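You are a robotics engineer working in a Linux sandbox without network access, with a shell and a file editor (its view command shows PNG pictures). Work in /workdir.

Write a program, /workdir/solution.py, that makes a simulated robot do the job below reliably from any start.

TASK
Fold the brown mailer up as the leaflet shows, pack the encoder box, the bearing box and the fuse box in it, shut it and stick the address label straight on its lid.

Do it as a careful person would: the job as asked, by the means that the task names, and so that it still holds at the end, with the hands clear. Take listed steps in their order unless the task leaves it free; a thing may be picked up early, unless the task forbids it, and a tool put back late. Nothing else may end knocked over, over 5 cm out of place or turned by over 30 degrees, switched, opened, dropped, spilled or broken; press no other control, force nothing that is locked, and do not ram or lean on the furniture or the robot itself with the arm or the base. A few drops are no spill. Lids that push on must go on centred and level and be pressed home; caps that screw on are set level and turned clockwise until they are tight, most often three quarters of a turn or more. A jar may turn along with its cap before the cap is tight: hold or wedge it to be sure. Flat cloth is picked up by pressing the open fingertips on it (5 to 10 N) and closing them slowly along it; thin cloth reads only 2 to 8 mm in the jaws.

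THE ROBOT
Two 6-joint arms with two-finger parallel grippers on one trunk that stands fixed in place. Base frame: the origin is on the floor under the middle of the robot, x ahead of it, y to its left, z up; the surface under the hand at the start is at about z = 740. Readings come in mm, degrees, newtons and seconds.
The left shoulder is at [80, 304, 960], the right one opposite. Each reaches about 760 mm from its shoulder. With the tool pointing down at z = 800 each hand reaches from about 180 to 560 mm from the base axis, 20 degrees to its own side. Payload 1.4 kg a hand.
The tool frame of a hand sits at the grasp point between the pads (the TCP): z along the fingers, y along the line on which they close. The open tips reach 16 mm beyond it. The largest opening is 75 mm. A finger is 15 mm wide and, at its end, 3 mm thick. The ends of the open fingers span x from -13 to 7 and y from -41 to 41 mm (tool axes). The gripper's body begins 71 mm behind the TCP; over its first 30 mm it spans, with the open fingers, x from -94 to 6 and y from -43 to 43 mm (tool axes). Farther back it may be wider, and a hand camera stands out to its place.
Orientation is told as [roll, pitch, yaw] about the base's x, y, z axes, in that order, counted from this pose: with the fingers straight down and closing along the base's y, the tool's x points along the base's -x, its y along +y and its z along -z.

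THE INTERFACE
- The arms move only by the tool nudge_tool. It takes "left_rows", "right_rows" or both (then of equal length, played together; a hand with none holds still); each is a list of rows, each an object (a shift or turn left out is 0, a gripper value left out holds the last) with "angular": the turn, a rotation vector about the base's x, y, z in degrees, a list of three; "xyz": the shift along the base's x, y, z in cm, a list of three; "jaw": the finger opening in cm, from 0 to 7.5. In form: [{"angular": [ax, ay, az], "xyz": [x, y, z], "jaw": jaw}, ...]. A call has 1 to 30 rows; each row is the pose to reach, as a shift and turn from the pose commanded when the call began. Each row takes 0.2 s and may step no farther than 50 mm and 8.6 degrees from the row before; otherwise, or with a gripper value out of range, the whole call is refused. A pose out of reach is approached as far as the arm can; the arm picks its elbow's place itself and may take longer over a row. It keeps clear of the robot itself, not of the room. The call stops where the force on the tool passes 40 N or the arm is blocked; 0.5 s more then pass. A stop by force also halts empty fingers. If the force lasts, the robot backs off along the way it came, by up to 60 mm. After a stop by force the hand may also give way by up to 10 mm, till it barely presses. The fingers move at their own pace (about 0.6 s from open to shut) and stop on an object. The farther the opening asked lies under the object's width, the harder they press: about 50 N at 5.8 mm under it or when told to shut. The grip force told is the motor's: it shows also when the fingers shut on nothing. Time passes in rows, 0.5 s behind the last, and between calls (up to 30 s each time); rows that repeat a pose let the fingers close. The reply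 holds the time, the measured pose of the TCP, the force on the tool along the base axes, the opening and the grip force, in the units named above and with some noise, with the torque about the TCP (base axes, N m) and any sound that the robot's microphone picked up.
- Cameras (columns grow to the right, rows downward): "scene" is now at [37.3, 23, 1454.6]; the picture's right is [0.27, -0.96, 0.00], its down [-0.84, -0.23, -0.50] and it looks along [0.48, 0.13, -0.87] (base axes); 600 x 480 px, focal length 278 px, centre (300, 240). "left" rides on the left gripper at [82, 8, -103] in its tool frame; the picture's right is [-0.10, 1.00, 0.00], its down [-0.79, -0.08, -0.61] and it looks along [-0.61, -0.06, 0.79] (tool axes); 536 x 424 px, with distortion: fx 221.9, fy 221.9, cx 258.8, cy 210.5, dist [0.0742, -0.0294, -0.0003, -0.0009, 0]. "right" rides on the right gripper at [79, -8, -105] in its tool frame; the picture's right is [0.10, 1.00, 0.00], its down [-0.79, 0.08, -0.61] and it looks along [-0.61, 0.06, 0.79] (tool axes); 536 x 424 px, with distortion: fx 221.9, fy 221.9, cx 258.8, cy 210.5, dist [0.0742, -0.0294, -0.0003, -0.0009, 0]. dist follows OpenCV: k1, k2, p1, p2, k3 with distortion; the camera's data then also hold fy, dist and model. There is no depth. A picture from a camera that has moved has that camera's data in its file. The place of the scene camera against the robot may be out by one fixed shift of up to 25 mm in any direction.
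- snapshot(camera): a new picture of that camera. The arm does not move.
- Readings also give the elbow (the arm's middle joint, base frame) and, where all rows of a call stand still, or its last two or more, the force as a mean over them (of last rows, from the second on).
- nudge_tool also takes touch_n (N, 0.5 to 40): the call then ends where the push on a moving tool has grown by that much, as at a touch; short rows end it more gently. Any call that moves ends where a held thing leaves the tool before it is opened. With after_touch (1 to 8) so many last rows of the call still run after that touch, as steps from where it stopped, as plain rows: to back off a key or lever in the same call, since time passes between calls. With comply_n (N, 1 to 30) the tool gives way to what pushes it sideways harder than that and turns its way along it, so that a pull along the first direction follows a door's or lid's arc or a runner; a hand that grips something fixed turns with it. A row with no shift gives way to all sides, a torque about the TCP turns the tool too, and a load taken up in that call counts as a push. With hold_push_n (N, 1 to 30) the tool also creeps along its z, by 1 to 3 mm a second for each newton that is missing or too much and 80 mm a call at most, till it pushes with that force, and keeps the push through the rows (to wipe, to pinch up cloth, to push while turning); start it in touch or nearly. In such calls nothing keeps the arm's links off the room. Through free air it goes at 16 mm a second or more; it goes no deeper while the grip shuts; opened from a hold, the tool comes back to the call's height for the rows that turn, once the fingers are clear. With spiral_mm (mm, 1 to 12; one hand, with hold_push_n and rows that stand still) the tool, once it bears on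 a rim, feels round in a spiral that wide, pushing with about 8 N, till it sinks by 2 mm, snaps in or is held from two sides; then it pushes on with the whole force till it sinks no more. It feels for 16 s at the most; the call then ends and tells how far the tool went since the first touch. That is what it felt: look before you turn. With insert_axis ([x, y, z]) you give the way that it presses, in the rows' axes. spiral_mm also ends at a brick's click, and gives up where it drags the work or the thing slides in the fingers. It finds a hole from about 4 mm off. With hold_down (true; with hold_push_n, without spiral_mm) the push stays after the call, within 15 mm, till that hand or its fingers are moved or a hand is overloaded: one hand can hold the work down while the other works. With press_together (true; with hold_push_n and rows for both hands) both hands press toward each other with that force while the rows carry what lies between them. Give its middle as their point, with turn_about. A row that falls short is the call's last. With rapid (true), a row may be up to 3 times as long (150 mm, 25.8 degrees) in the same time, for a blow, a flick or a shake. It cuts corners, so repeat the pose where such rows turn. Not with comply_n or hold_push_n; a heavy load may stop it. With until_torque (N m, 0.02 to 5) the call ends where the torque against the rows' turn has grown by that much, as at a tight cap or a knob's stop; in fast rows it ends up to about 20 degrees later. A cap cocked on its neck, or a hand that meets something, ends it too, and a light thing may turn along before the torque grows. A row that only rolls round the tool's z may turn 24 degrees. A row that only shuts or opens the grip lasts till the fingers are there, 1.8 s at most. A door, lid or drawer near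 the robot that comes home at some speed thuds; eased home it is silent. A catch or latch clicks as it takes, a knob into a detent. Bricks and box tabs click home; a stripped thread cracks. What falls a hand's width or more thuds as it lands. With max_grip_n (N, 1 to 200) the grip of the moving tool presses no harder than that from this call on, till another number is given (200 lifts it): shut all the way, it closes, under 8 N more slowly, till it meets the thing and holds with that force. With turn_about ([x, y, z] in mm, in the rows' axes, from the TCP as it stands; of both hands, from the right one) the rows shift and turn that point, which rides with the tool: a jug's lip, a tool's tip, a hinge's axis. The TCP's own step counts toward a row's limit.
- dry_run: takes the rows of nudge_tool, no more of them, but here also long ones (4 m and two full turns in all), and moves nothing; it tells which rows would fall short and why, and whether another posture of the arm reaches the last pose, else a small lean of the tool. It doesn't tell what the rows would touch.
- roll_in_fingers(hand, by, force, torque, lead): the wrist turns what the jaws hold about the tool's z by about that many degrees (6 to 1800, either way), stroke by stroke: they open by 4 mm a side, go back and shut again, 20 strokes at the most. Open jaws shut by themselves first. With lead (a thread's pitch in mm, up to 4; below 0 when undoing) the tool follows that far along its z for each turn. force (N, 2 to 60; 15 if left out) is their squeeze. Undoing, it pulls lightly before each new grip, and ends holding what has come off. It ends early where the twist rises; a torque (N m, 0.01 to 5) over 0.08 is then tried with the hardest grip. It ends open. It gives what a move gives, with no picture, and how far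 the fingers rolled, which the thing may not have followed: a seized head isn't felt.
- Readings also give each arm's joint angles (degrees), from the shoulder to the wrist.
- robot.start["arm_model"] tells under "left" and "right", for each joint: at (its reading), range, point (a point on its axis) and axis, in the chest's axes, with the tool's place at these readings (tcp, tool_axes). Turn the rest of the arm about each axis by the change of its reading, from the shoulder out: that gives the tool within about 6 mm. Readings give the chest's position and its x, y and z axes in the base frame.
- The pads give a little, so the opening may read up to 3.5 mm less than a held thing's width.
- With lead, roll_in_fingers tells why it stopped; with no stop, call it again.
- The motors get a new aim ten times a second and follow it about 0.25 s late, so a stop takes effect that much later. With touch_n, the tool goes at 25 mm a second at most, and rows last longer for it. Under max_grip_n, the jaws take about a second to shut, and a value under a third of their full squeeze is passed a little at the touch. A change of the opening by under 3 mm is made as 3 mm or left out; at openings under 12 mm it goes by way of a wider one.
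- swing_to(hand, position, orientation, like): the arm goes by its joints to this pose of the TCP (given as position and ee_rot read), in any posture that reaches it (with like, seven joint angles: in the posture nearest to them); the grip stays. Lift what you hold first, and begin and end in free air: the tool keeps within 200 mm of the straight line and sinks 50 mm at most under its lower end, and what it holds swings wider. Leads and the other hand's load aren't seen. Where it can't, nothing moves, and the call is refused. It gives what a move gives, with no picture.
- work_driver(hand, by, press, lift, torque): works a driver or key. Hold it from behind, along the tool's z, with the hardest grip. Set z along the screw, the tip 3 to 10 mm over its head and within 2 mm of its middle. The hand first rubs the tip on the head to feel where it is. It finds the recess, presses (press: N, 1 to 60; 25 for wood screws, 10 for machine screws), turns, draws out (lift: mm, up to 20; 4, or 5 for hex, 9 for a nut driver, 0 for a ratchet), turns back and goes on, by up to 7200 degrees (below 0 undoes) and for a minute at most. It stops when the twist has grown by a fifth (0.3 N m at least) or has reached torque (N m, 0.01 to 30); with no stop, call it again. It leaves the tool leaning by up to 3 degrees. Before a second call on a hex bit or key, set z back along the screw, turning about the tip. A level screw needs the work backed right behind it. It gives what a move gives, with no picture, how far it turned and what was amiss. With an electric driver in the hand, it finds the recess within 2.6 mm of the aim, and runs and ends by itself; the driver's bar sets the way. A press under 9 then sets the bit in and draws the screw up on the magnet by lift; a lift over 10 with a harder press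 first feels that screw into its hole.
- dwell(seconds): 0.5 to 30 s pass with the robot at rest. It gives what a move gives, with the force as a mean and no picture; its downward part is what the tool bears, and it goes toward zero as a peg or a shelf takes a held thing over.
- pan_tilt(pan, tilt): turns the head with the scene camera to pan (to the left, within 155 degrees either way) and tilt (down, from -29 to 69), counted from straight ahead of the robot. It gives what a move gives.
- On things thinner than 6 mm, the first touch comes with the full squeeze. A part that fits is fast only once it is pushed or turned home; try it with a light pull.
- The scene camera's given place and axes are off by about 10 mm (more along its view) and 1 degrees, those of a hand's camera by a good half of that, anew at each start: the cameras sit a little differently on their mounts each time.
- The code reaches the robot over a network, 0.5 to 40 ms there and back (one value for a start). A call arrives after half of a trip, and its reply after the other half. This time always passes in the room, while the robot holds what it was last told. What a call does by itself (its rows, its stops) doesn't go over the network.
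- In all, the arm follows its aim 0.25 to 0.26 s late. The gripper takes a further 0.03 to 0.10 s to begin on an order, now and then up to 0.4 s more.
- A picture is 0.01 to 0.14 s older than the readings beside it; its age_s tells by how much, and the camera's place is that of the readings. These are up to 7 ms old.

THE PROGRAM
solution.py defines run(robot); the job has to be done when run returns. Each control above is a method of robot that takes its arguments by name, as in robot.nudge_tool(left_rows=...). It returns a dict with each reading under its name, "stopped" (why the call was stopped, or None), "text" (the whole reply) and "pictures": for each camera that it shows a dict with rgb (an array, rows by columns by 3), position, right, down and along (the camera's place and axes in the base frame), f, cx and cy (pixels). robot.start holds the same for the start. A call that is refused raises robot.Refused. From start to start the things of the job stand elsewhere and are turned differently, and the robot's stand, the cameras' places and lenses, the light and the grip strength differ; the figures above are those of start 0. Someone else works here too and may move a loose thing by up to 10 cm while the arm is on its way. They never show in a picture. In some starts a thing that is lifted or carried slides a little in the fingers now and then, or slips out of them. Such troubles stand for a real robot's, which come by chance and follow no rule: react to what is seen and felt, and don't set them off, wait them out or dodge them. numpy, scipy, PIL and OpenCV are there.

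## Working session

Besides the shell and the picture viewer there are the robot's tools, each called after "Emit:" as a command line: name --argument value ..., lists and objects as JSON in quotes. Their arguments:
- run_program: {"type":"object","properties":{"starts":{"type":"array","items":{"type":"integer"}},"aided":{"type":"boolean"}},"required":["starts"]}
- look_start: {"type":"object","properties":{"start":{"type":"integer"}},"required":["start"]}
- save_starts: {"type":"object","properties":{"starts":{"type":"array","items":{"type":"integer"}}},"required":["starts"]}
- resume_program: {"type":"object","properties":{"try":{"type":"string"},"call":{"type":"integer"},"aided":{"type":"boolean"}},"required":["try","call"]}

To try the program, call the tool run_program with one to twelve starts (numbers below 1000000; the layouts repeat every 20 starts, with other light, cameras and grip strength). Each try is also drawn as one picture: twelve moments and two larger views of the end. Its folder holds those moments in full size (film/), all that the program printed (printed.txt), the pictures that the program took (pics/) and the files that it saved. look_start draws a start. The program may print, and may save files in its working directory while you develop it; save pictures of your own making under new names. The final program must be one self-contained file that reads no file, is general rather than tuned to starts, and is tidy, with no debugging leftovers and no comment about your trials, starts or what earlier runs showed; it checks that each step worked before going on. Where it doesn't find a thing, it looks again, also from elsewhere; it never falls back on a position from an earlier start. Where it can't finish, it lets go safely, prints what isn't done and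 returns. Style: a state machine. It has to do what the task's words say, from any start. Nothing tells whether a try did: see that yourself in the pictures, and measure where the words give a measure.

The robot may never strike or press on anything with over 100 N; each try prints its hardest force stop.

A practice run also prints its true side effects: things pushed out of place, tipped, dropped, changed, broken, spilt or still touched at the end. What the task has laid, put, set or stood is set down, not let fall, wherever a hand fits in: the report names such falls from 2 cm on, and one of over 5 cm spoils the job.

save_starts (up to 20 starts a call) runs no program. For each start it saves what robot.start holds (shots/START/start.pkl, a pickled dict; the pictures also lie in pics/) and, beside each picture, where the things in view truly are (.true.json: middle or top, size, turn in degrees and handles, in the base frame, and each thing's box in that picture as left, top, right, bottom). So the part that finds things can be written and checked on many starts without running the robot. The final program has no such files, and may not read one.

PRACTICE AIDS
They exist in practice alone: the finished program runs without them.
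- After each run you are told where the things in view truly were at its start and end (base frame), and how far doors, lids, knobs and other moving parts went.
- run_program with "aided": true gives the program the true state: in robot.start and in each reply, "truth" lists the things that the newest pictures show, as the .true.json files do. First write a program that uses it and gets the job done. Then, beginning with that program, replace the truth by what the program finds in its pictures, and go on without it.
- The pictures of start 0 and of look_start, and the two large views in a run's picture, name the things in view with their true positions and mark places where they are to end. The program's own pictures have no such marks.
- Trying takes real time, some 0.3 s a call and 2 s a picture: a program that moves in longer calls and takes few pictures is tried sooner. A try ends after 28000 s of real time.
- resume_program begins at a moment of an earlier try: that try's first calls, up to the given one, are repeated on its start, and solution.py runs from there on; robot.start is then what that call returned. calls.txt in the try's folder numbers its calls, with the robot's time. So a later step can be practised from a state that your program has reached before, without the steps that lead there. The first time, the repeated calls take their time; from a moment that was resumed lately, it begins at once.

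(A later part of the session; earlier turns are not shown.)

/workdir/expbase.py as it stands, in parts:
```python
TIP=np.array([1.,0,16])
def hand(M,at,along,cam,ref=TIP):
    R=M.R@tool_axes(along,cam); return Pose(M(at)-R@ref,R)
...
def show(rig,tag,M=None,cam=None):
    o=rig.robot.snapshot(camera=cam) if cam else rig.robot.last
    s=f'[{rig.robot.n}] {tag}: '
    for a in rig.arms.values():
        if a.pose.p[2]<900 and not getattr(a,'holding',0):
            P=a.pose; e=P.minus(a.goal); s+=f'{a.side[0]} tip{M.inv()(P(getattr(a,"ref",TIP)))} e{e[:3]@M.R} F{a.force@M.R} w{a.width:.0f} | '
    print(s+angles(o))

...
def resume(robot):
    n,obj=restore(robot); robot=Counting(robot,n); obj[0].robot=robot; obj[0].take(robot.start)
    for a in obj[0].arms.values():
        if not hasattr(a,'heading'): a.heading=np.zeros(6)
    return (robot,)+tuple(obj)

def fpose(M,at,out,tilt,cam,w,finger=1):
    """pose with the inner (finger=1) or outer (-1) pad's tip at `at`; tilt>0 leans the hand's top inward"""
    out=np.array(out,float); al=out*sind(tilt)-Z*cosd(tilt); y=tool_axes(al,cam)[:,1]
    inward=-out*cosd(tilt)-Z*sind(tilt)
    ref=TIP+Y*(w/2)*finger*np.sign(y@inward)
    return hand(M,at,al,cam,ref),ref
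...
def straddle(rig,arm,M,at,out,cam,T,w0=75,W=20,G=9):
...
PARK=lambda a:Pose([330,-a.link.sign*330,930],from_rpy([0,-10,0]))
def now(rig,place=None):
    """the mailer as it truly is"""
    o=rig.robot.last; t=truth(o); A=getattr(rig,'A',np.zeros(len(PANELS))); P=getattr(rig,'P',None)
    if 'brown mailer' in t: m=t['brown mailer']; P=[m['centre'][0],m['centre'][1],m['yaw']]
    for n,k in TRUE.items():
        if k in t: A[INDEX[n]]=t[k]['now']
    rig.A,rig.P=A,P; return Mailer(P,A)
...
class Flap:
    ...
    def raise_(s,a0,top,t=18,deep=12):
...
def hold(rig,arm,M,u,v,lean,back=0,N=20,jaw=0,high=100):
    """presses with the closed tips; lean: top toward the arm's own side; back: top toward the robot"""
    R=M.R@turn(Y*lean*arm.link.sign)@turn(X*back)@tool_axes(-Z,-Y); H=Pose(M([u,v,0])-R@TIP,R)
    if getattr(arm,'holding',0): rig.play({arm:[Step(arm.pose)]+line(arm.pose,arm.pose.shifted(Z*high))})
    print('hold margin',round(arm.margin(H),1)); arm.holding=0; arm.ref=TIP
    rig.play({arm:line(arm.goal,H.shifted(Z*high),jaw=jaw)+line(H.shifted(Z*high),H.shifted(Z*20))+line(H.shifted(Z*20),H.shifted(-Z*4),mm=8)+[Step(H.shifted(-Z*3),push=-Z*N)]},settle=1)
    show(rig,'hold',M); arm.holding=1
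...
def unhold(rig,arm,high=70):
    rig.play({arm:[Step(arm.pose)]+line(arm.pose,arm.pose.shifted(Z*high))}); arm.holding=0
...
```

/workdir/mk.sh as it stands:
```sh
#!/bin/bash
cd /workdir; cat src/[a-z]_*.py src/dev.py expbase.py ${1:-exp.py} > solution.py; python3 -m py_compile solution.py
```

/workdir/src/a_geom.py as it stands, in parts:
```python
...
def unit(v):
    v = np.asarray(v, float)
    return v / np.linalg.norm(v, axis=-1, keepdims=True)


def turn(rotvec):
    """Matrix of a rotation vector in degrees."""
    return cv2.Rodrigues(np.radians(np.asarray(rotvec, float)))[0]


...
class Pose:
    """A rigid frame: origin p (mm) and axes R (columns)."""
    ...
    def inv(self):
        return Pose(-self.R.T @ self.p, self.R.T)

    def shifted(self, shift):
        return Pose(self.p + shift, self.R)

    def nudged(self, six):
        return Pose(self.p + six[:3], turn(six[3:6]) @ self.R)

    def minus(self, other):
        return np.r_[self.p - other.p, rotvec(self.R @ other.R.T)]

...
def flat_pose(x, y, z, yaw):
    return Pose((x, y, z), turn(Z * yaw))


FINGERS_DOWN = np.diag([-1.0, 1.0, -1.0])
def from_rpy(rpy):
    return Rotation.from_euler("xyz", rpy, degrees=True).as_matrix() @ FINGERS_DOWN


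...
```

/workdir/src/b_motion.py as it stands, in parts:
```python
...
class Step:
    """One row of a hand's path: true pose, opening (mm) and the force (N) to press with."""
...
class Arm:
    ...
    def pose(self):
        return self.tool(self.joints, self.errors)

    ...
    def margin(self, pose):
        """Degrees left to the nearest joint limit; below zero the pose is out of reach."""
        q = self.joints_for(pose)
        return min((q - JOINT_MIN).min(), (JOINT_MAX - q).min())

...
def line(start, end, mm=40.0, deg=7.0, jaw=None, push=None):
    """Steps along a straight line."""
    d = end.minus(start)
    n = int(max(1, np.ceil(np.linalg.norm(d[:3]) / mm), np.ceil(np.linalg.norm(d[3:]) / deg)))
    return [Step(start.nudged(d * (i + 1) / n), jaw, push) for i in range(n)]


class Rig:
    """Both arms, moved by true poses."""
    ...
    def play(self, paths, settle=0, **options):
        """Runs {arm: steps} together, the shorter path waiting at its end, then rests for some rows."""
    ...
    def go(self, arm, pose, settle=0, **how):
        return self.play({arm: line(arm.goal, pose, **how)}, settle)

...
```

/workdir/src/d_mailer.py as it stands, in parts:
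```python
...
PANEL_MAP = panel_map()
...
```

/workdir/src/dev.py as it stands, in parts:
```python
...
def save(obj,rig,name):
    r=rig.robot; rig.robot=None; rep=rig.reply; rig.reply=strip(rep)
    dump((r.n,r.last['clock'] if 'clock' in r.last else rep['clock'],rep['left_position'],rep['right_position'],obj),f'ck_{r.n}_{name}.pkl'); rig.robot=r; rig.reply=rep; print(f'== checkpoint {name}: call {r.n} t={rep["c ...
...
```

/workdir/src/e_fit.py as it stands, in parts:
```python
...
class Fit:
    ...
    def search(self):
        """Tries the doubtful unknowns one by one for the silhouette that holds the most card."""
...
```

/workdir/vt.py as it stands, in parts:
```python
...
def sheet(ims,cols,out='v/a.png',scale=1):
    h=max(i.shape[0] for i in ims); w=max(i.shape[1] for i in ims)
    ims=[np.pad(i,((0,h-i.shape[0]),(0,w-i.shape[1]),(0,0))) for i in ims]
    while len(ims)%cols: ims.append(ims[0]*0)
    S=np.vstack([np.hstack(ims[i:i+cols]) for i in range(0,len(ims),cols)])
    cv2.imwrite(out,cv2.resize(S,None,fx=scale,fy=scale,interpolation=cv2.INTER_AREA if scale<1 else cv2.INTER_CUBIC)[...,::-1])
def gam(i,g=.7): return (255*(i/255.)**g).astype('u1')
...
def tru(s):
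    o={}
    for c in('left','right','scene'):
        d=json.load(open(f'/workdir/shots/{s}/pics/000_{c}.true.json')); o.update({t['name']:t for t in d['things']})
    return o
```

```bash
cd /workdir && cat lay.py | head -30; python3 - <<'EOF'
from vt import *
for s in range(20):
    t=tru(s); m=t['brown mailer']
    f=lambda k:(f"{k[:3]}({t[k]['centre'][0]:.0f},{t[k]['centre'][1]:.0f},{t[k]['yaw']:.0f})" if k in t else '')
    print(s,*[f(k) for k in ('brown mailer','encoder box','bearing box','fuse box','address label','label feeder')])
EOF
cat > exp.py <<'EOF'
def dry(rig,arm,poses):
    rows=[]
    for P in poses:
        d=P.minus(arm.command); rows.append({"xyz":(d[:3]/10).tolist(),"angular":d[3:].tolist()})
    return rig.robot.dry_run(**{arm.side+'_rows':rows})
def run(robot):
    rig=Rig(robot); L,R=rig.left,rig.right
    rig.go(R,Pose([330,-330,930],from_rpy([0,-10,0])))
    import re
    for name,Rm in (('down',FINGERS_DOWN),('back25',turn(-Y*25)@FINGERS_DOWN),('yaw-90',turn(-Z*90)@FINGERS_DOWN),('yaw-90,back25',turn(-Y*25)@turn(-Z*90)@FINGERS_DOWN),('side45',turn(-X*45)@FINGERS_DOWN)):
        for y in (0,100,200):
            s=''
            for z in (756,800,850):
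                xs=np.arange(340,80,-10)
                o=dry(rig,L,[Pose([x,y,z],Rm) for x in xs]); m=re.search(r'row (\d+): ([^;]*);',o['text'])
                s+=f' z{z}: '+(f'{xs[int(m[1])-1]} {m[2][-14:]}' if m else 'ok')
            print(name,y,s)
    print(o['text'])
EOF
./mk.sh
```

```text
from vt import *
S=.36
ims=[]
for s in range(20):
    t=tru(s); gx,gy=np.meshgrid(np.arange(950,50,-1/S),np.arange(750,-750,-1/S),indexing='ij'); P=np.stack([gx,gy,gx*0+740],-1)
    im=np.zeros(gx.shape+(3,),'u1')
    for c in ('scene',):
        v=lv(f'shots/{s}/pics/000_{c}'); im=gam(sample(v.rgb,v.project(P),0))
    im=np.ascontiguousarray(im); px=lambda p:np.round(np.c_[(750-p[:,1])*S,(950-p[:,0])*S]).astype(np.int32)
    for n,col in (('encoder box',(255,255,0)),('bearing box',(0,90,255)),('fuse box',(255,0,0)),('label feeder',(0,255,0)),('address label',(255,0,255))):
        if n in t:
            o=t[n]; w,d=np.array(o['size'][:2])/2; cv2.polylines(im,[px(flat_pose(*o['centre'],o['yaw'])([[w,d,0],[-w,d,0],[-w,-d,0],[w,-d,0]]))],True,col,1)
    o=t['brown mailer']; M=flat_pose(*o['centre'],o['yaw'])
    for p in PANELS: cv2.polylines(im,[px(M(np.c_[p.outline,p.outline[:,0]*0]))],True,(255,255,255),1)
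    cv2.drawMarker(im,tuple(px(np.array([[380,0]]))[0].tolist()),(0,255,255),0,10)
    cv2.putText(im,str(s),(4,20),0,.7,(255,255,0),2); ims.append(im)
sheet(ims[:12],3,'v/a.png'); sheet(ims[12:],3,'v/b.png')
0 bro(333,198,-127) enc(566,359,-72) bea(263,408,150) fus(409,492,-36) add(480,-233,-52) 
1 bro(427,-65,126) enc(253,381,120) bea(396,306,122) fus(193,179,61) add(410,-426,-85) lab(456,-422,-85)
2 bro(479,-148,-97) enc(666,289,-157) bea(454,398,180) fus(482,261,-129) add(633,-437,-56) 
3 bro(342,-99,-97) enc(274,132,-60) bea(374,250,-123) fus(269,295,-156) add(376,-446,-115) 
4 bro(381,39,-94) enc(578,373,28) bea(576,457,180) fus(517,258,-120) add(377,-287,-67) lab(420,-268,-67)
5 bro(372,-97,-54) enc(285,295,-30) bea(401,200,-115) fus(505,299,177) add(378,-456,-86) 
6 bro(438,-82,167) enc(616,113,-177) bea(374,143,-168) fus(271,299,92) add(411,-498,-108) 
7 bro(384,-92,-105) enc(537,432,60) bea(373,190,-135) fus(573,194,-161) add(585,-320,-125) 
8 bro(494,6,116) enc(477,416,19) bea(465,257,20) fus(589,306,149) add(405,-310,-86) lab(452,-307,-86)
9 bro(297,105,-91) enc(259,439,-134) bea(445,417,8) fus(493,330,146) add(352,-218,-124) 
10 bro(554,-13,86) enc(501,313,49) bea(361,230,39) fus(665,416,-168) add(354,-393,-95) 
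11 bro(411,-59,147) enc(429,241,-105) bea(534,372,-104) fus(617,143,40) add(439,-431,-53) 
12 bro(374,130,-83) enc(611,399,62) bea(361,525,134) fus(603,305,-9) add(492,-137,-90) 
13 bro(312,77,-59) enc(260,490,56) bea(429,453,-19) fus(505,344,80) add(379,-223,-104) 
14 bro(236,-8,-89) enc(221,291,124) bea(405,459,178) fus(351,372,5) add(464,-269,-56) 
15 bro(269,-53,-81) enc(358,211,65) bea(231,300,-40) fus(502,292,30) add(318,-391,-121) 
16 bro(424,-104,179) enc(401,241,130) bea(367,131,64) fus(461,330,0) add(489,-390,-117) 
17 bro(419,-168,-50) enc(573,164,-149) bea(416,235,124) fus(643,354,152) add(446,-454,-69) 
18 bro(464,-8,-32) enc(299,261,104) bea(569,388,168) fus(472,344,-89) add(427,-339,-67) lab(470,-320,-67)
19 bro(451,8,-73) enc(472,424,-57) bea(528,270,175) fus(567,354,97) add(538,-283,-93) lab(585,-286,-93)
```

Emit:
run_program --starts '[4]' --aided true

```text
start 4: the program ran to its end; ended at 3 s after 46 calls; force stops 0; side effects: none; picture: runs/048_start4/film.png
truly, at the start (base frame, mm): brown mailer middle [381.0, 39.0, 741.0], turned -94.0 degrees; encoder box middle [578.0, 373.0, 748.0], turned 28.0 degrees; brown mailer inside top [385.0, 39.0, 743.0], turned -94.0 degrees; bearing box middle [576.0, 457.0, 748.0], turned 180.0 degrees; fuse box middle [517.0, 258.0, 748.0], turned -120.0 degrees; address label middle [377.0, -287.0, 815.0], turned -67.0 degrees; label feeder middle [420.0, -268.0, 777.0], turned -67.0 degrees; brown mailer right inner wall middle [368.0, -165.0, 741.0], turned to -0.0 degrees (shut 90.0, open 0.0); brown mailer right wall top middle [371.0, -126.0, 741.0], turned to -0.0 degrees (shut 90.0, open 0.0); brown mailer right outer wall middle [373.0, -86.0, 741.0], turned to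 -0.0 degrees (shut 90.0, open 0.0); brown mailer right front ear middle [293.0, -61.0, 741.0], turned to -0.0 degrees (shut 90.0, open 0.0); brown mailer right back ear middle [456.0, -71.0, 741.0], turned to 0.0 degrees (shut 90.0, open 0.0); brown mailer left inner wall middle [394.0, 242.0, 741.0], turned to -0.0 degrees (shut 90.0, open 0.0); brown mailer right lid wing middle [537.0, -74.0, 741.0], turned to 0.0 degrees (shut 90.0, open 0.0)
truly, at the end (base frame, mm): brown mailer middle [381.0, 39.0, 741.0], turned -94.0 degrees; encoder box middle [578.0, 373.0, 748.0], turned 28.0 degrees; brown mailer inside top [385.0, 39.0, 743.0], turned -94.0 degrees; bearing box middle [576.0, 457.0, 748.0], turned 180.0 degrees; fuse box middle [517.0, 258.0, 748.0], turned -120.0 degrees; address label middle [377.0, -287.0, 815.0], turned -67.0 degrees; label feeder middle [420.0, -268.0, 777.0], turned -67.0 degrees; brown mailer right inner wall middle [368.0, -165.0, 741.0], turned to -0.0 degrees (shut 90.0, open 0.0); brown mailer right wall top middle [371.0, -126.0, 741.0], turned to -0.0 degrees (shut 90.0, open 0.0); brown mailer right outer wall middle [373.0, -86.0, 741.0], turned to -0.0 degrees (shut 90.0, open 0.0); brown mailer right front ear middle [293.0, -61.0, 741.0], turned to -0.0 degrees (shut 90.0, open 0.0); brown mailer right back ear middle [456.0, -71.0, 741.0], turned to 0.0 degrees (shut 90.0, open 0.0); brown mailer right lid wing middle [537.0, -74.0, 741.0], turned to 0.0 degrees (shut 90.0, open 0.0); brown mailer front wall middle [298.0, 44.0, 741.0], turned to -0.0 degrees (shut 90.0, open 0.0); brown mailer back wall middle [464.0, 34.0, 741.0], turned to -0.0 degrees (shut 90.0, open 0.0); brown mailer left inner wall middle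 [394.0, 242.0, 741.0], turned to -0.0 degrees (shut 90.0, open 0.0)
truly, parts that move: brown mailer right inner wall turns from 90 (shut) to 0 (open) degrees: -0 at the start, -0 to -0 on the way, -0 at the end; brown mailer right wall top turns from 90 (shut) to 0 (open) degrees: -0 at the start, -0 to -0 on the way, -0 at the end; brown mailer right outer wall turns from 90 (shut) to 0 (open) degrees: -0 at the start, -0 to -0 on the way, -0 at the end; brown mailer right front ear turns from 90 (shut) to 0 (open) degrees: -0 at the start, -0 to -0 on the way, -0 at the end; brown mailer right back ear turns from 90 (shut) to 0 (open) degrees: 0 at the start, 0 to 0 on the way, 0 at the end; brown mailer left inner wall turns from 90 (shut) to 0 (open) degrees: -0 at the start, -0 to -0 on the way, -0 at the end; brown mailer right lid wing turns from 90 (shut) to 0 (open) degrees: 0 at the start, 0 to 0 on the way, 0 at the end; brown mailer front wall turns from 90 (shut) to 0 (open) degrees: -0 at the start, -0 to -0 on the way, -0 at the end
down 0  z756: 160 e robot's body z800: 160 e robot's body z850: 160 e robot's body
down 100  z756: 160 e robot's body z800: 160 e robot's body z850: 160 e robot's body
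down 200  z756: 190 e robot's body z800: 160 e robot's body z850: 160 e robot's body
back25 0  z756: 300 e robot's body z800: 280 e robot's body z850: 170 e robot's body
back25 100  z756: 300 e robot's body z800: 280 e robot's body z850: 170 e robot's body
back25 200  z756: 300 e robot's body z800: 280 e robot's body z850: 170 e robot's body
yaw-90 0  z756: 220 e robot's body z800: 220 e robot's body z850: 200 e robot's body
yaw-90 100  z756: 220 e robot's body z800: 220 e robot's body z850: 200 e robot's body
yaw-90 200  z756: 220 e robot's body z800: 220 e robot's body z850: 200 e robot's body
yaw-90,back25 0  z756: 240 e robot's body z800: 240 e robot's body z850: 220 e robot's body
yaw-90,back25 100  z756: 240 e robot's body z800: 240 e robot's body z850: 220 e robot's body
yaw-90,back25 200  z756: 240 e robot's body z800: 240 e robot's body z850: 220 e robot's body
side45 0  z756: 260 e robot's body z800: 160 e robot's body z850: 160 e robot's body
side45 100  z756: 260 e robot's body z800: 180 e robot's body z850: 160 e robot's body
side45 200  z756: 260 e robot's body z800: 200 e robot's body z850: 220 e robot's body
left hand would fall short: row 13, 14, 15, 16, 17, 18, 19, 20, 21, 22, 23, 24, 25, 26 (row 13: the arm would meet the robot's body; short by 4.0 mm and 0.0 degrees; no clear posture reaches the last pose from here)
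```

```bash
cd /workdir && cat > exp.py <<'EOF'
def run(robot):
    robot,rig,M=resume(robot); L,R=rig.left,rig.right; R.holding=1
    unhold(rig,R,60); rig.go(R,PARK(R)); rig.go(L,L.goal.shifted(Z*40))
    m=now(rig)
    H,_=fpose(m.pose,[-25,-42,120],-Y,0,-X,75); rig.go(L,H)
    straddle(rig,L,m.pose,[-25,-41,0],-Y,-X,36)
    show(rig,'cracked',M)
    rig.go(L,L.goal.shifted(Z*60+Y*70))
    m=now(rig); hold(rig,R,m.pose,72,5,22,high=80)
    save((rig,M),rig,'hold')
    m=now(rig); f=Flap(rig,L,m.pose,[-56,-46.5,-1.5],-Y,72.5,170,-X,jaw=30)
    rig.go(L,f.P(95,0,110,18)); rig.go(L,f.P(90,0,25,18),mm=20)
    f.raise_(m['wall',-1],115)
    rig.go(L,L.goal.shifted(m.pose.R@[0,-60,0]),mm=15);  rig.go(L,L.goal.shifted(m.pose.R@[0,-20,70]),settle=1); show(rig,'free',M)
    save((rig,M),rig,'front')
EOF
./mk.sh
```

```text
(no output)
```

Emit:
resume_program --try "041_start4" --call 83 --aided true

```text
start 4: the program ran to its end; ended at 181 s after 21 calls; force stops 0; side effects: parcel is still touched; picture: runs/049_start4/film.png
truly, at the start (base frame, mm): brown mailer middle [381.0, 39.0, 741.0], turned -94.0 degrees; encoder box middle [578.0, 373.0, 748.0], turned 28.0 degrees; brown mailer inside top [385.0, 39.0, 743.0], turned -94.0 degrees; bearing box middle [576.0, 457.0, 748.0], turned 180.0 degrees; fuse box middle [517.0, 258.0, 748.0], turned -120.0 degrees; address label middle [377.0, -287.0, 815.0], turned -67.0 degrees; label feeder middle [420.0, -268.0, 777.0], turned -67.0 degrees; brown mailer right inner wall middle [368.0, -165.0, 741.0], turned to -0.0 degrees (shut 90.0, open 0.0); brown mailer right wall top middle [371.0, -126.0, 741.0], turned to -0.0 degrees (shut 90.0, open 0.0); brown mailer right outer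 wall middle [373.0, -86.0, 741.0], turned to -0.0 degrees (shut 90.0, open 0.0); brown mailer right front ear middle [293.0, -61.0, 741.0], turned to -0.0 degrees (shut 90.0, open 0.0); brown mailer right back ear middle [456.0, -71.0, 741.0], turned to 0.0 degrees (shut 90.0, open 0.0); brown mailer left inner wall middle [394.0, 242.0, 741.0], turned to -0.0 degrees (shut 90.0, open 0.0); brown mailer right lid wing middle [537.0, -74.0, 741.0], turned to 0.0 degrees (shut 90.0, open 0.0)
truly, at the end (base frame, mm): brown mailer middle [377.0, 36.0, 741.0], turned -93.0 degrees; encoder box middle [578.0, 373.0, 748.0], turned 28.0 degrees; brown mailer inside top [381.0, 35.0, 743.0], turned -93.0 degrees; bearing box middle [576.0, 457.0, 748.0], turned 180.0 degrees; fuse box middle [517.0, 258.0, 748.0], turned -120.0 degrees; address label middle [377.0, -287.0, 815.0], turned -67.0 degrees; brown mailer right outer wall middle [371.0, -89.0, 742.0], turned to 0.1 degrees (shut 90.0, open 0.0); brown mailer right back ear middle [453.0, -74.0, 742.0], turned to 1.1 degrees (shut 90.0, open 0.0); brown mailer right wall top middle [369.0, -129.0, 742.0], turned to -0.0 degrees (shut 90.0, open 0.0); brown mailer right front ear middle [291.0, -65.0, 743.0], turned to 1.1 degrees (shut 90.0, open 0.0); brown mailer back wall middle [460.0, 31.0, 741.0], turned to 0.0 degrees (shut 90.0, open 0.0); brown mailer front wall middle [295.0, 40.0, 742.0], turned to 1.2 degrees (shut 90.0, open 0.0); brown mailer right inner wall middle [367.0, -168.0, 742.0], turned to -0.0 degrees (shut 90.0, open 0.0); brown mailer left inner wall middle [383.0, 151.0, 823.0], turned to 3.1 degrees (shut 90.0, open 0.0); brown mailer left front ear middle [301.0, 133.0, 761.0],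 turned to 66.7 degrees (shut 90.0, open 0.0); brown mailer left wall top middle [385.0, 176.0, 794.0], turned to 84.4 degrees (shut 90.0, open 0.0)
truly, parts that move: brown mailer right inner wall turns from 90 (shut) to 0 (open) degrees: -0 at the start, -0 to -0 on the way, -0 at the end; brown mailer right wall top turns from 90 (shut) to 0 (open) degrees: -0 at the start, -0 to -0 on the way, -0 at the end; brown mailer right outer wall turns from 90 (shut) to 0 (open) degrees: -0 at the start, -0 to 0.5 on the way, 0.1 at the end; brown mailer right front ear turns from 90 (shut) to 0 (open) degrees: -0 at the start, -0 to 1.2 on the way, 1.1 at the end; brown mailer right back ear turns from 90 (shut) to 0 (open) degrees: 0 at the start, 0 to 1.2 on the way, 1.1 at the end; brown mailer left inner wall turns from 90 (shut) to 0 (open) degrees: -0 at the start, -0 to 4.8 on the way, 3.1 at the end; brown mailer right lid wing turns from 90 (shut) to 0 (open) degrees: 0 at the start, 0 to 1.1 on the way, 1.1 at the end; brown mailer left wall top turns from 90 (shut) to 0 (open) degrees: 90.5 at the start, 84.4 to 90.5 on the way, 84.4 at the end
restored /workdir/runs/041_start4/ck_83_hold.pkl 0.2
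[91] squeezed: l tip[-22.6 -53.1   0.1] e[ 1.1 -0.  -0.3] F[-0.3 -1.7  9. ] w51 | M[379, 37, 741] -93 t0 Lo=46 Lt=90 Li=5 Lfe=67 Rfe=1
[92] tilt: l tip[-19.3 -36.9 -11.5] e[  2.4  14.4 -12.3] F[-3.5 -5.1 18.8] w0 | M[377, 35, 742] -93 t0 Lo=45 Lt=90 Li=5 Lfe=67 Rfe=1 Rbe=1
[93] cracked: l tip[-16.9 -78.6  58. ] e[ 2.1 -0.3  2. ] F[2.6 6.1 0.1] w60 | M[377, 36, 742] -93 t0 Lo=45 Lt=90 Li=5 Lfe=67 Rfe=1
hold margin 68.3
[95] hold: l tip[-93.3 -78.1 118.2] e[ 0.2 -0.3  2.3] F[2.8 4.  0.4] w60 | r tip[72.2 -0.7 -2.8] e[ 0.  -5.5  0.3] F[-2.6  2.8 20.5] w0 | M[377, 36, 741] -93 t0 Lt=84 Li=3 Lfe=67 Rfe=1 Rbe=1
== checkpoint hold: call 95 t=165.6
[98] under: l tip[ -56.1 -118.5   -1.8] e[-0.   0.9 -0.2] F[-3.4 -3.2  2. ] w30 | M[377, 36, 741] -93 t0 Lo=42 Li=3 Lfe=67 Rfe=1 Rbe=1
[99] raise5 load[-0.4 -0.8 -0.8]: l tip[ -48.  -100.9   37.4] e[ 7.5 10.2  5.4] F[ 0.5 -1.4 -3.1] w30 | M[377, 36, 741] -93 t0 F=1 Lo=42 Li=3 Lfe=67 Rfe=1 Rbe=1
[100] raise10 load[-0.  -1.5 -0.1]: l tip[-57.7 -82.   59.8] e[-1.5  3.4 -0.7] F[ 0.6 -1.9 -2.3] w30 | M[377, 36, 741] -93 t0 F=1 Lo=42 Lt=84 Li=3 Lfe=67 Rfe=1 Rbe=1
[101] raise15 load[ 0.2 -1.9  0.3]: l tip[-55.9 -45.8  59.1] e[0.2 2.  0.1] F[-1.9 -3.6  0.7] w30 | M[377, 36, 741] -93 t0 F=1 Lo=42 Lt=84 Li=3 Lfe=67 Rfe=1 Rbe=1
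[102] raise20 load[ 0.4 -1.8  0.8]: l tip[-58.5 -26.7  51.8] e[-2.4 -4.2 -2.2] F[-3.4 -4.1  0.7] w30 | M[377, 36, 741] -93 t0 F=1 Lo=42 Lt=84 Li=3 Lfe=67 Rfe=1 Rbe=1
[104] free: l tip[ -47.9 -105.4  128.5] e[2.7 1.4 4.6] F[-0.7  0.9 -2.3] w30 | M[377, 36, 741] -93 t0 F=1 Lt=84 Li=3 Lfe=67 Rfe=1 Rbe=1
== checkpoint front: call 104 t=180.8
```

```bash
cd /workdir && cat > exp.py <<'EOF'
def slide(rig,arm,M,u,v,N,fs,z=0,way=X):
    H=hand(M,[u,v,z],-Z,-Y); arm.ref=TIP
    rig.play({arm:line(arm.goal,H.shifted(Z*30),jaw=0)+line(H.shifted(Z*30),H.shifted(-Z*3),mm=8)+[Step(H.shifted(-Z*3),push=-Z*N)]},settle=1)
    for f in fs:
        rig.play({arm:[Step(H.shifted(-Z*3),push=-Z*N+M.R@way*f)]},settle=2); m=now(rig)
        print(f'N{N} f{f}: tip on blank',m.pose.inv()(arm.pose(TIP)),'F',arm.force@M.R,'blank',m.place)
    rig.play({arm:[Step(arm.pose)]+line(arm.pose,arm.pose.shifted(Z*40))})
def run(robot):
    robot,rig,M=resume(robot); L,R=rig.left,rig.right; L.holding=1
    M=now(rig).pose
    slide(rig,R,M,125,0,8,(0,2,4,6,8,10,12))
    slide(rig,R,M,180,-90,8,(0,4,6,8,10,12),z=-3)
    unhold(rig,L,120); rig.go(L,PARK(L))
    slide(rig,R,now(rig).pose,40,0,12,(0,2,4,5,6,7,8,10),way=-X)
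EOF
./mk.sh
```

```text
(no output)
```

Emit:
resume_program --try "045_start4" --call 87 --aided true

```text
start 4: the program ran to its end; ended at 184 s after 29 calls; force stops 0; side effects: none; picture: runs/050_start4/film.png
truly, at the start (base frame, mm): brown mailer middle [381.0, 39.0, 741.0], turned -94.0 degrees; encoder box middle [578.0, 373.0, 748.0], turned 28.0 degrees; brown mailer inside top [385.0, 39.0, 743.0], turned -94.0 degrees; bearing box middle [576.0, 457.0, 748.0], turned 180.0 degrees; fuse box middle [517.0, 258.0, 748.0], turned -120.0 degrees; address label middle [377.0, -287.0, 815.0], turned -67.0 degrees; label feeder middle [420.0, -268.0, 777.0], turned -67.0 degrees; brown mailer right inner wall middle [368.0, -165.0, 741.0], turned to -0.0 degrees (shut 90.0, open 0.0); brown mailer right wall top middle [371.0, -126.0, 741.0], turned to -0.0 degrees (shut 90.0, open 0.0); brown mailer right outer wall middle [373.0, -86.0, 741.0], turned to -0.0 degrees (shut 90.0, open 0.0); brown mailer right front ear middle [293.0, -61.0, 741.0], turned to -0.0 degrees (shut 90.0, open 0.0); brown mailer right back ear middle [456.0, -71.0, 741.0], turned to 0.0 degrees (shut 90.0, open 0.0); brown mailer left inner wall middle [394.0, 242.0, 741.0], turned to -0.0 degrees (shut 90.0, open 0.0); brown mailer right lid wing middle [537.0, -74.0, 741.0], turned to 0.0 degrees (shut 90.0, open 0.0)
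truly, at the end (base frame, mm): brown mailer middle [382.0, 46.0, 741.0], turned -93.0 degrees; encoder box middle [578.0, 373.0, 748.0], turned 28.0 degrees; brown mailer inside top [386.0, 46.0, 743.0], turned -93.0 degrees; bearing box middle [576.0, 457.0, 748.0], turned 180.0 degrees; fuse box middle [517.0, 258.0, 748.0], turned -120.0 degrees; brown mailer right outer wall middle [375.0, -79.0, 742.0], turned to 0.1 degrees (shut 90.0, open 0.0); brown mailer front wall middle [300.0, 50.0, 742.0], turned to 0.1 degrees (shut 90.0, open 0.0); brown mailer back wall middle [465.0, 41.0, 741.0], turned to 0.0 degrees (shut 90.0, open 0.0); brown mailer right front ear middle [295.0, -55.0, 742.0], turned to 1.1 degrees (shut 90.0, open 0.0); brown mailer right back ear middle [458.0, -64.0, 742.0], turned to 1.1 degrees (shut 90.0, open 0.0); brown mailer right wall top middle [373.0, -119.0, 742.0], turned to 0.3 degrees (shut 90.0, open 0.0); brown mailer left inner wall middle [388.0, 155.0, 821.0], turned to 4.6 degrees (shut 90.0, open 0.0); brown mailer left front ear middle [306.0, 143.0, 760.0], turned to 66.7 degrees (shut 90.0, open 0.0); brown mailer left outer wall middle [388.0, 160.0, 767.0], turned to 43.7 degrees (shut 90.0, open 0.0); brown mailer right inner wall middle [371.0, -158.0, 742.0], turned to -0.0 degrees (shut 90.0, open 0.0); brown mailer left back ear middle [469.0, 146.0, 742.0], turned to 0.0 degrees (shut 90.0, open 0.0)
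truly, parts that move: brown mailer right inner wall turns from 90 (shut) to 0 (open) degrees: -0 at the start, -0 to -0 on the way, -0 at the end; brown mailer right wall top turns from 90 (shut) to 0 (open) degrees: -0 at the start, -0 to 0.3 on the way, 0.3 at the end; brown mailer right outer wall turns from 90 (shut) to 0 (open) degrees: -0 at the start, -0 to 0.5 on the way, 0.1 at the end; brown mailer right front ear turns from 90 (shut) to 0 (open) degrees: -0 at the start, -0 to 1.2 on the way, 1.1 at the end; brown mailer right back ear turns from 90 (shut) to 0 (open) degrees: 0 at the start, 0 to 1.2 on the way, 1.1 at the end; brown mailer left inner wall turns from 90 (shut) to 0 (open) degrees: -0 at the start, -0 to 4.7 on the way, 4.6 at the end; brown mailer right lid wing turns from 90 (shut) to 0 (open) degrees: 0 at the start, 0 to 0 on the way, 0 at the end; brown mailer left outer wall turns from 90 (shut) to 0 (open) degrees: 46 at the start, 43.7 to 46 on the way, 43.7 at the end
[379.  37. -93.]
N8 f10: tip on blank [125.5  -4.1  -1.6] F [-6.6 -0.   9.2] blank [379.  37. -93.]
N8 f12: tip on blank [152.9  -1.6  -1.5] F [-4.1  0.2  7.9] blank [379.  37. -93.]
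call cut short: None ["right hand out of reach, approached as far as the arm can: row 9 (row 9: the arm would meet the robot's body; short by 5.0 mm and 1.0 degrees)"]
call cut short: None ["right hand out of reach, approached as far as the arm can: row 1 (row 1: the arm would meet the robot's body; short by 13.0 mm and 1.0 degrees)"]
N8 f0: tip on blank [182.7 -92.4  -5. ] F [ 0.2  0.9 11.4] blank [379.  37. -93.]
call cut short: None ["right hand out of reach, approached as far as the arm can: row 1 (row 1: the arm would meet the robot's body; short by 29.0 mm and 6.0 degrees)"]
N8 f4: tip on blank [182.7 -92.4  -5.1] F [-0.5  0.8 10.5] blank [379.  37. -93.]
call cut short: None ["right hand out of reach, approached as far as the arm can: row 1 (row 1: the arm would meet the robot's body; short by 20.0 mm and 5.0 degrees)"]
N8 f6: tip on blank [182.7 -92.4  -5.1] F [-1.1  0.7 11. ] blank [379.  37. -93.]
call cut short: None ["right hand out of reach, approached as far as the arm can: row 1 (row 1: the arm would meet the robot's body; short by 27.0 mm and 6.0 degrees)"]
N8 f8: tip on blank [182.7 -92.4  -5.1] F [ 0.6  0.4 10.8] blank [379.  37. -93.]
call cut short: None ["right hand out of reach, approached as far as the arm can: row 1 (row 1: the arm would meet the robot's body; short by 32.0 mm and 7.0 degrees)"]
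N8 f10: tip on blank [182.7 -92.4  -5.1] F [ 0.7  0.5 10.4] blank [379.  37. -93.]
call cut short: None ["right hand out of reach, approached as far as the arm can: row 1 (row 1: the arm would meet the robot's body; short by 26.0 mm and 6.0 degrees)"]
N8 f12: tip on blank [182.7 -92.4  -5.1] F [ 1.2  1.1 11.5] blank [379.  37. -93.]
N12 f0: tip on blank [41.2 -3.3 -2.8] F [-0.3  0.2 13. ] blank [379.  37. -93.]
N12 f2: tip on blank [41.6 -3.5 -2.9] F [ 3.8 -1.  12.5] blank [379.  37. -93.]
N12 f4: tip on blank [41.9 -3.9 -2.9] F [ 5.1 -3.7 11.9] blank [379.  37. -93.]
N12 f5: tip on blank [42.1 -3.3 -2.9] F [ 3.9 -2.  13.3] blank [379.  37. -93.]
N12 f6: tip on blank [42.7 -2.6 -2.8] F [ 7.9 -3.2 12.9] blank [379.  37. -93.]
N12 f7: tip on blank [41.9 -3.2 -3. ] F [ 7.6 -2.2 11.9] blank [380.  39. -93.]
N12 f8: tip on blank [41.9 -2.9 -2.8] F [ 6.5 -4.  12. ] blank [380.  40. -93.]
N12 f10: tip on blank [40.2 -2.3 -2.5] F [ 6.5 -0.1 12.1] blank [382.  45. -93.]
```

```bash
cd /workdir && python3 - <<'EOF'
from vt import *
ims=[gam(cv2.imread(f'shots/{s}/pics/000_{c}.png')[...,::-1]) for s,c in ((14,'scene'),(15,'scene'),(10,'scene'),(14,'left'),(14,'right'),(15,'right'))]
ims=[i if k<3 else i[::-1,::-1] for k,i in enumerate(ims)]
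sheet(ims,3,scale=.9)
EOF
```

```text
(no output)
```

View /workdir/v/a.png

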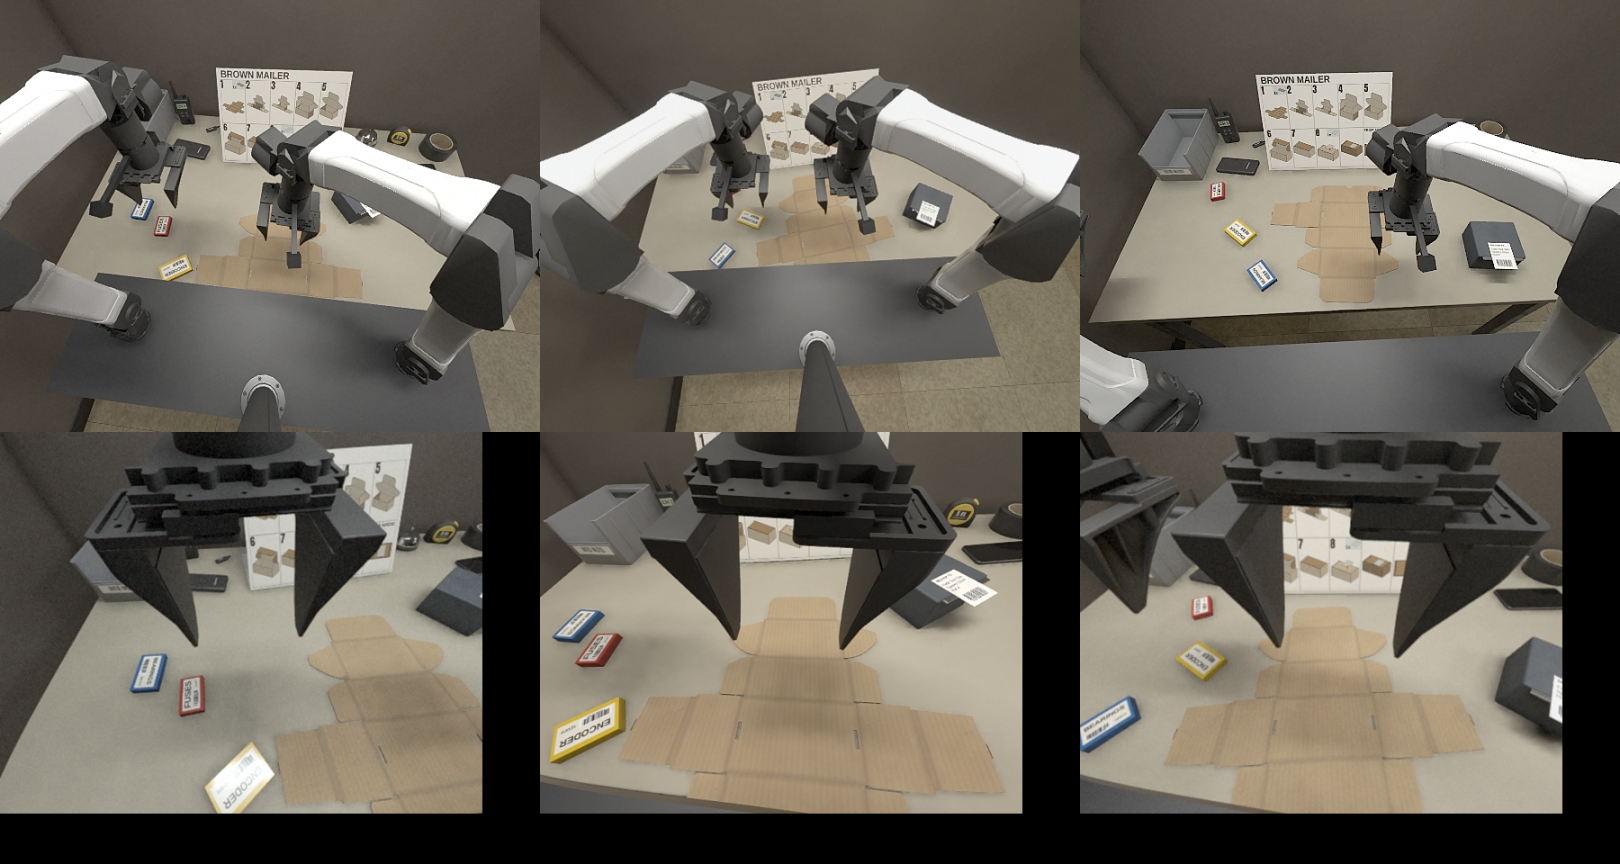

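```bash
cd /workdir && cat >> expbase.py <<'EOF'
DEEP=cv2.distanceTransform((PANEL_MAP>=0).astype('u1'),cv2.DIST_L2,5)/2
def depth(p): i=np.clip((np.asarray(p)[...,:2]+300)*2,0,1199).astype(int); return DEEP[i[...,1],i[...,0]]
def upright(arm,p,lean=10,back=8):
    R=turn(X*lean*arm.link.sign)@turn(-Y*back)@FINGERS_DOWN; return Pose(p-R@TIP,R)
def drag(rig,m,to,N=7):
    T=flat_pose(to[0],to[1],743,to[2]); d=T.minus(m.pose); n=int(max(abs(d[5])/5,np.linalg.norm(d[:3])/14))+1
    way=[m.pose.nudged(d*k/n) for k in range(n+1)]
    g=np.array([(u,v,0) for u in range(-230,231,10) for v in range(-110,271,10)],float); g=g[depth(g)>16]
    mid=way[n//2]; c=mid([0,25,0]); pts={}
    for a in (rig.left,rig.right):
        want=c+Y*-a.link.sign*125; want[0]=np.clip(want[0],330,430)
        pts[a]=g[np.argmin(np.linalg.norm(mid(g)-want,axis=1))]; a.ref=TIP
    tr={a:[upright(a,w(pts[a])) for w in way] for a in pts}
    print('drag',list(pts.values()),[round(min(a.margin(p) for p in tr[a])) for a in tr])
    rig.play({a:line(a.goal,t[0].shifted(Z*70),jaw=0) for a,t in tr.items()})
    rig.play({a:line(a.goal,t[0].shifted(Z*12))+line(t[0].shifted(Z*12),t[0].shifted(-Z*2),mm=6)+[Step(t[0].shifted(-Z*2),push=-Z*N)] for a,t in tr.items()},settle=1)
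    rig.play({a:[Step(q.shifted(-Z*2),push=-Z*N+unit(q.p-p.p)*N*.5) for p,q in zip(t,t[1:])] for a,t in tr.items()},settle=1); show(rig,'dragged',T)
    rig.play({a:[Step(a.pose,push=-Z*N)]*2+[Step(a.pose)]+line(a.pose,a.pose.shifted(Z*70)) for a in tr}); show(rig,'off',T)
def holdw(rig,arm,p,lean,back=0,N=20,high=70,side=0):
    if getattr(arm,'holding',0): unhold(rig,arm,high)
    H=upright(arm,p,lean,back); arm.ref=TIP; print('hold margin',round(arm.margin(H),1))
    rig.play({arm:line(arm.goal,H.shifted(Z*high),jaw=0)+line(H.shifted(Z*high),H.shifted(Z*20))+line(H.shifted(Z*20),H.shifted(-Z*3),mm=8)+[Step(H.shifted(-Z*3),push=-Z*N*k) for k in (.5,1)]},settle=1)
    show(rig,'hold',now(rig).pose); arm.holding=1
EOF
cat > exp.py <<'EOF'
def run(robot):
    robot,rig,*M=resume(robot); L,R=rig.left,rig.right; M=M[0]
    drag(rig,now(rig),(375,45,-47))
    drag(rig,now(rig),(375,55,0))
    save((rig,M),rig,'spun')
    show(rig,'look',now(rig).pose,'scene')
EOF
./mk.sh; cat runs/025_start4/printed.txt | grep -n checkpoint
```

```text
5:== checkpoint cal: call 31 t=47.7
```

Emit:
resume_program --try "025_start4" --call 31 --aided true

```text
start 4: the program ran to its end; ended at 65 s after 9 calls; force stops 0; side effects: none; picture: runs/051_start4/film.png
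truly, at the start (base frame, mm): brown mailer middle [381.0, 39.0, 741.0], turned -94.0 degrees; encoder box middle [578.0, 373.0, 748.0], turned 28.0 degrees; brown mailer inside top [385.0, 39.0, 743.0], turned -94.0 degrees; bearing box middle [576.0, 457.0, 748.0], turned 180.0 degrees; fuse box middle [517.0, 258.0, 748.0], turned -120.0 degrees; address label middle [377.0, -287.0, 815.0], turned -67.0 degrees; label feeder middle [420.0, -268.0, 777.0], turned -67.0 degrees; brown mailer right inner wall middle [368.0, -165.0, 741.0], turned to -0.0 degrees (shut 90.0, open 0.0); brown mailer right wall top middle [371.0, -126.0, 741.0], turned to -0.0 degrees (shut 90.0, open 0.0); brown mailer right outer wall middle [373.0, -86.0, 741.0], turned to -0.0 degrees (shut 90.0, open 0.0); brown mailer right front ear middle [293.0, -61.0, 741.0], turned to -0.0 degrees (shut 90.0, open 0.0); brown mailer right back ear middle [456.0, -71.0, 741.0], turned to 0.0 degrees (shut 90.0, open 0.0); brown mailer left inner wall middle [394.0, 242.0, 741.0], turned to -0.0 degrees (shut 90.0, open 0.0); brown mailer right lid wing middle [537.0, -74.0, 741.0], turned to 0.0 degrees (shut 90.0, open 0.0)
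truly, at the end (base frame, mm): brown mailer middle [379.0, 60.0, 742.0], turned -12.0 degrees; encoder box middle [578.0, 373.0, 748.0], turned 28.0 degrees; brown mailer inside top [380.0, 63.0, 743.0], turned -12.0 degrees; bearing box middle [576.0, 457.0, 748.0], turned 180.0 degrees; fuse box middle [408.0, 365.0, 748.0], turned -173.0 degrees; address label middle [377.0, -287.0, 815.0], turned -67.0 degrees; brown mailer right front ear middle [464.0, -43.0, 742.0], turned to 0.1 degrees (shut 90.0, open 0.0); brown mailer left back ear middle [294.0, 162.0, 742.0], turned to 0.6 degrees (shut 90.0, open 0.0); brown mailer left lid wing middle [313.0, 241.0, 742.0], turned to 0.4 degrees (shut 90.0, open 0.0); brown mailer front wall middle [361.0, -21.0, 742.0], turned to 0.0 degrees (shut 90.0, open 0.0); brown mailer back wall middle [397.0, 141.0, 742.0], turned to -0.0 degrees (shut 90.0, open 0.0); brown mailer lid middle [415.0, 220.0, 742.0], turned to 0.0 degrees (shut 90.0, open 0.0); brown mailer right outer wall middle [501.0, 32.0, 742.0], turned to -0.0 degrees (shut 90.0, open 0.0); brown mailer right wall top middle [540.0, 24.0, 742.0], turned to 0.1 degrees (shut 90.0, open 0.0); brown mailer left outer wall middle [257.0, 87.0, 742.0], turned to 0.0 degrees (shut 90.0, open 0.0); brown mailer left wall top middle [218.0, 95.0, 742.0], turned to -0.0 degrees (shut 90.0, open 0.0)
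truly, parts that move: brown mailer right inner wall turns from 90 (shut) to 0 (open) degrees: -0 at the start, -0 to -0 on the way, -0 at the end; brown mailer right wall top turns from 90 (shut) to 0 (open) degrees: -0 at the start, -0 to 0.2 on the way, 0.1 at the end; brown mailer right outer wall turns from 90 (shut) to 0 (open) degrees: -0 at the start, -0 to -0 on the way, -0 at the end; brown mailer right front ear turns from 90 (shut) to 0 (open) degrees: -0 at the start, -0 to 0.1 on the way, 0.1 at the end; brown mailer right back ear turns from 90 (shut) to 0 (open) degrees: 0 at the start, 0 to 0.1 on the way, 0.1 at the end; brown mailer left inner wall turns from 90 (shut) to 0 (open) degrees: -0 at the start, -0 to -0 on the way, 0 at the end; brown mailer right lid wing turns from 90 (shut) to 0 (open) degrees: 0 at the start, 0 to 0 on the way, 0 at the end; brown mailer left wall top turns from 90 (shut) to 0 (open) degrees: -0 at the start, -0 to -0 on the way, -0 at the end
restored /workdir/runs/025_start4/ck_31_cal.pkl 0.2
drag [array([-110.,   70.,    0.]), array([120., -20.,   0.])] [50, 56]
[34] dragged: l tip[-106.7   72.9    0.7] e[3.1 2.8 2.7] F[2.9 5.3 6.3] w0 | r tip[119.9 -24.2  -1.2] e[-0.  -4.   0.8] F[ 0.  -8.6  8.2] w0 | M[376, 50, 741] -52 t0 
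[35] off: l tip[-95.2  78.6  77.4] e[10.7  5.3  6.6] F[-0.1 -0.4 -1.8] w0 | r tip[123.5 -13.   77.9] e[ 3.5 10.4  9. ] F[-0.8 -0.1 -1.2] w0 | M[376, 50, 742] -52 t0 
drag [array([-60., 130.,   0.]), array([ 60., -80.,   0.])] [44, 61]
[38] dragged: l tip[-46.7 133.8   1.1] e[12.6  3.6  3. ] F[5.8 2.6 7.5] w0 | r tip[ 55.6 -83.9  -1.2] e[-4.1 -3.7  0.8] F[-7.1 -5.2  7.5] w0 | M[379, 60, 741] -13 t0 
[39] off: l tip[-43.3 132.2  76. ] e[ 3.  -1.5  4.9] F[-1.8 -0.5 -2. ] w0 | r tip[ 60.  -80.5  78.5] e[3.9 3.1 9.6] F[-0.4  0.  -1.9] w0 | M[379, 60, 742] -12 t0 
== checkpoint spun: call 39 t=64.5
[40] look: l tip[-72.7 114.6  76. ] e[ 3.3 -0.9  4.9] F[-1.7 -0.9 -2. ] w0 | r tip[ 72.5 -72.   78.5] e[3.2 3.9 9.6] F[-0.4 -0.1 -1.9] w0 | M[379, 60, 742] -12 t0
```

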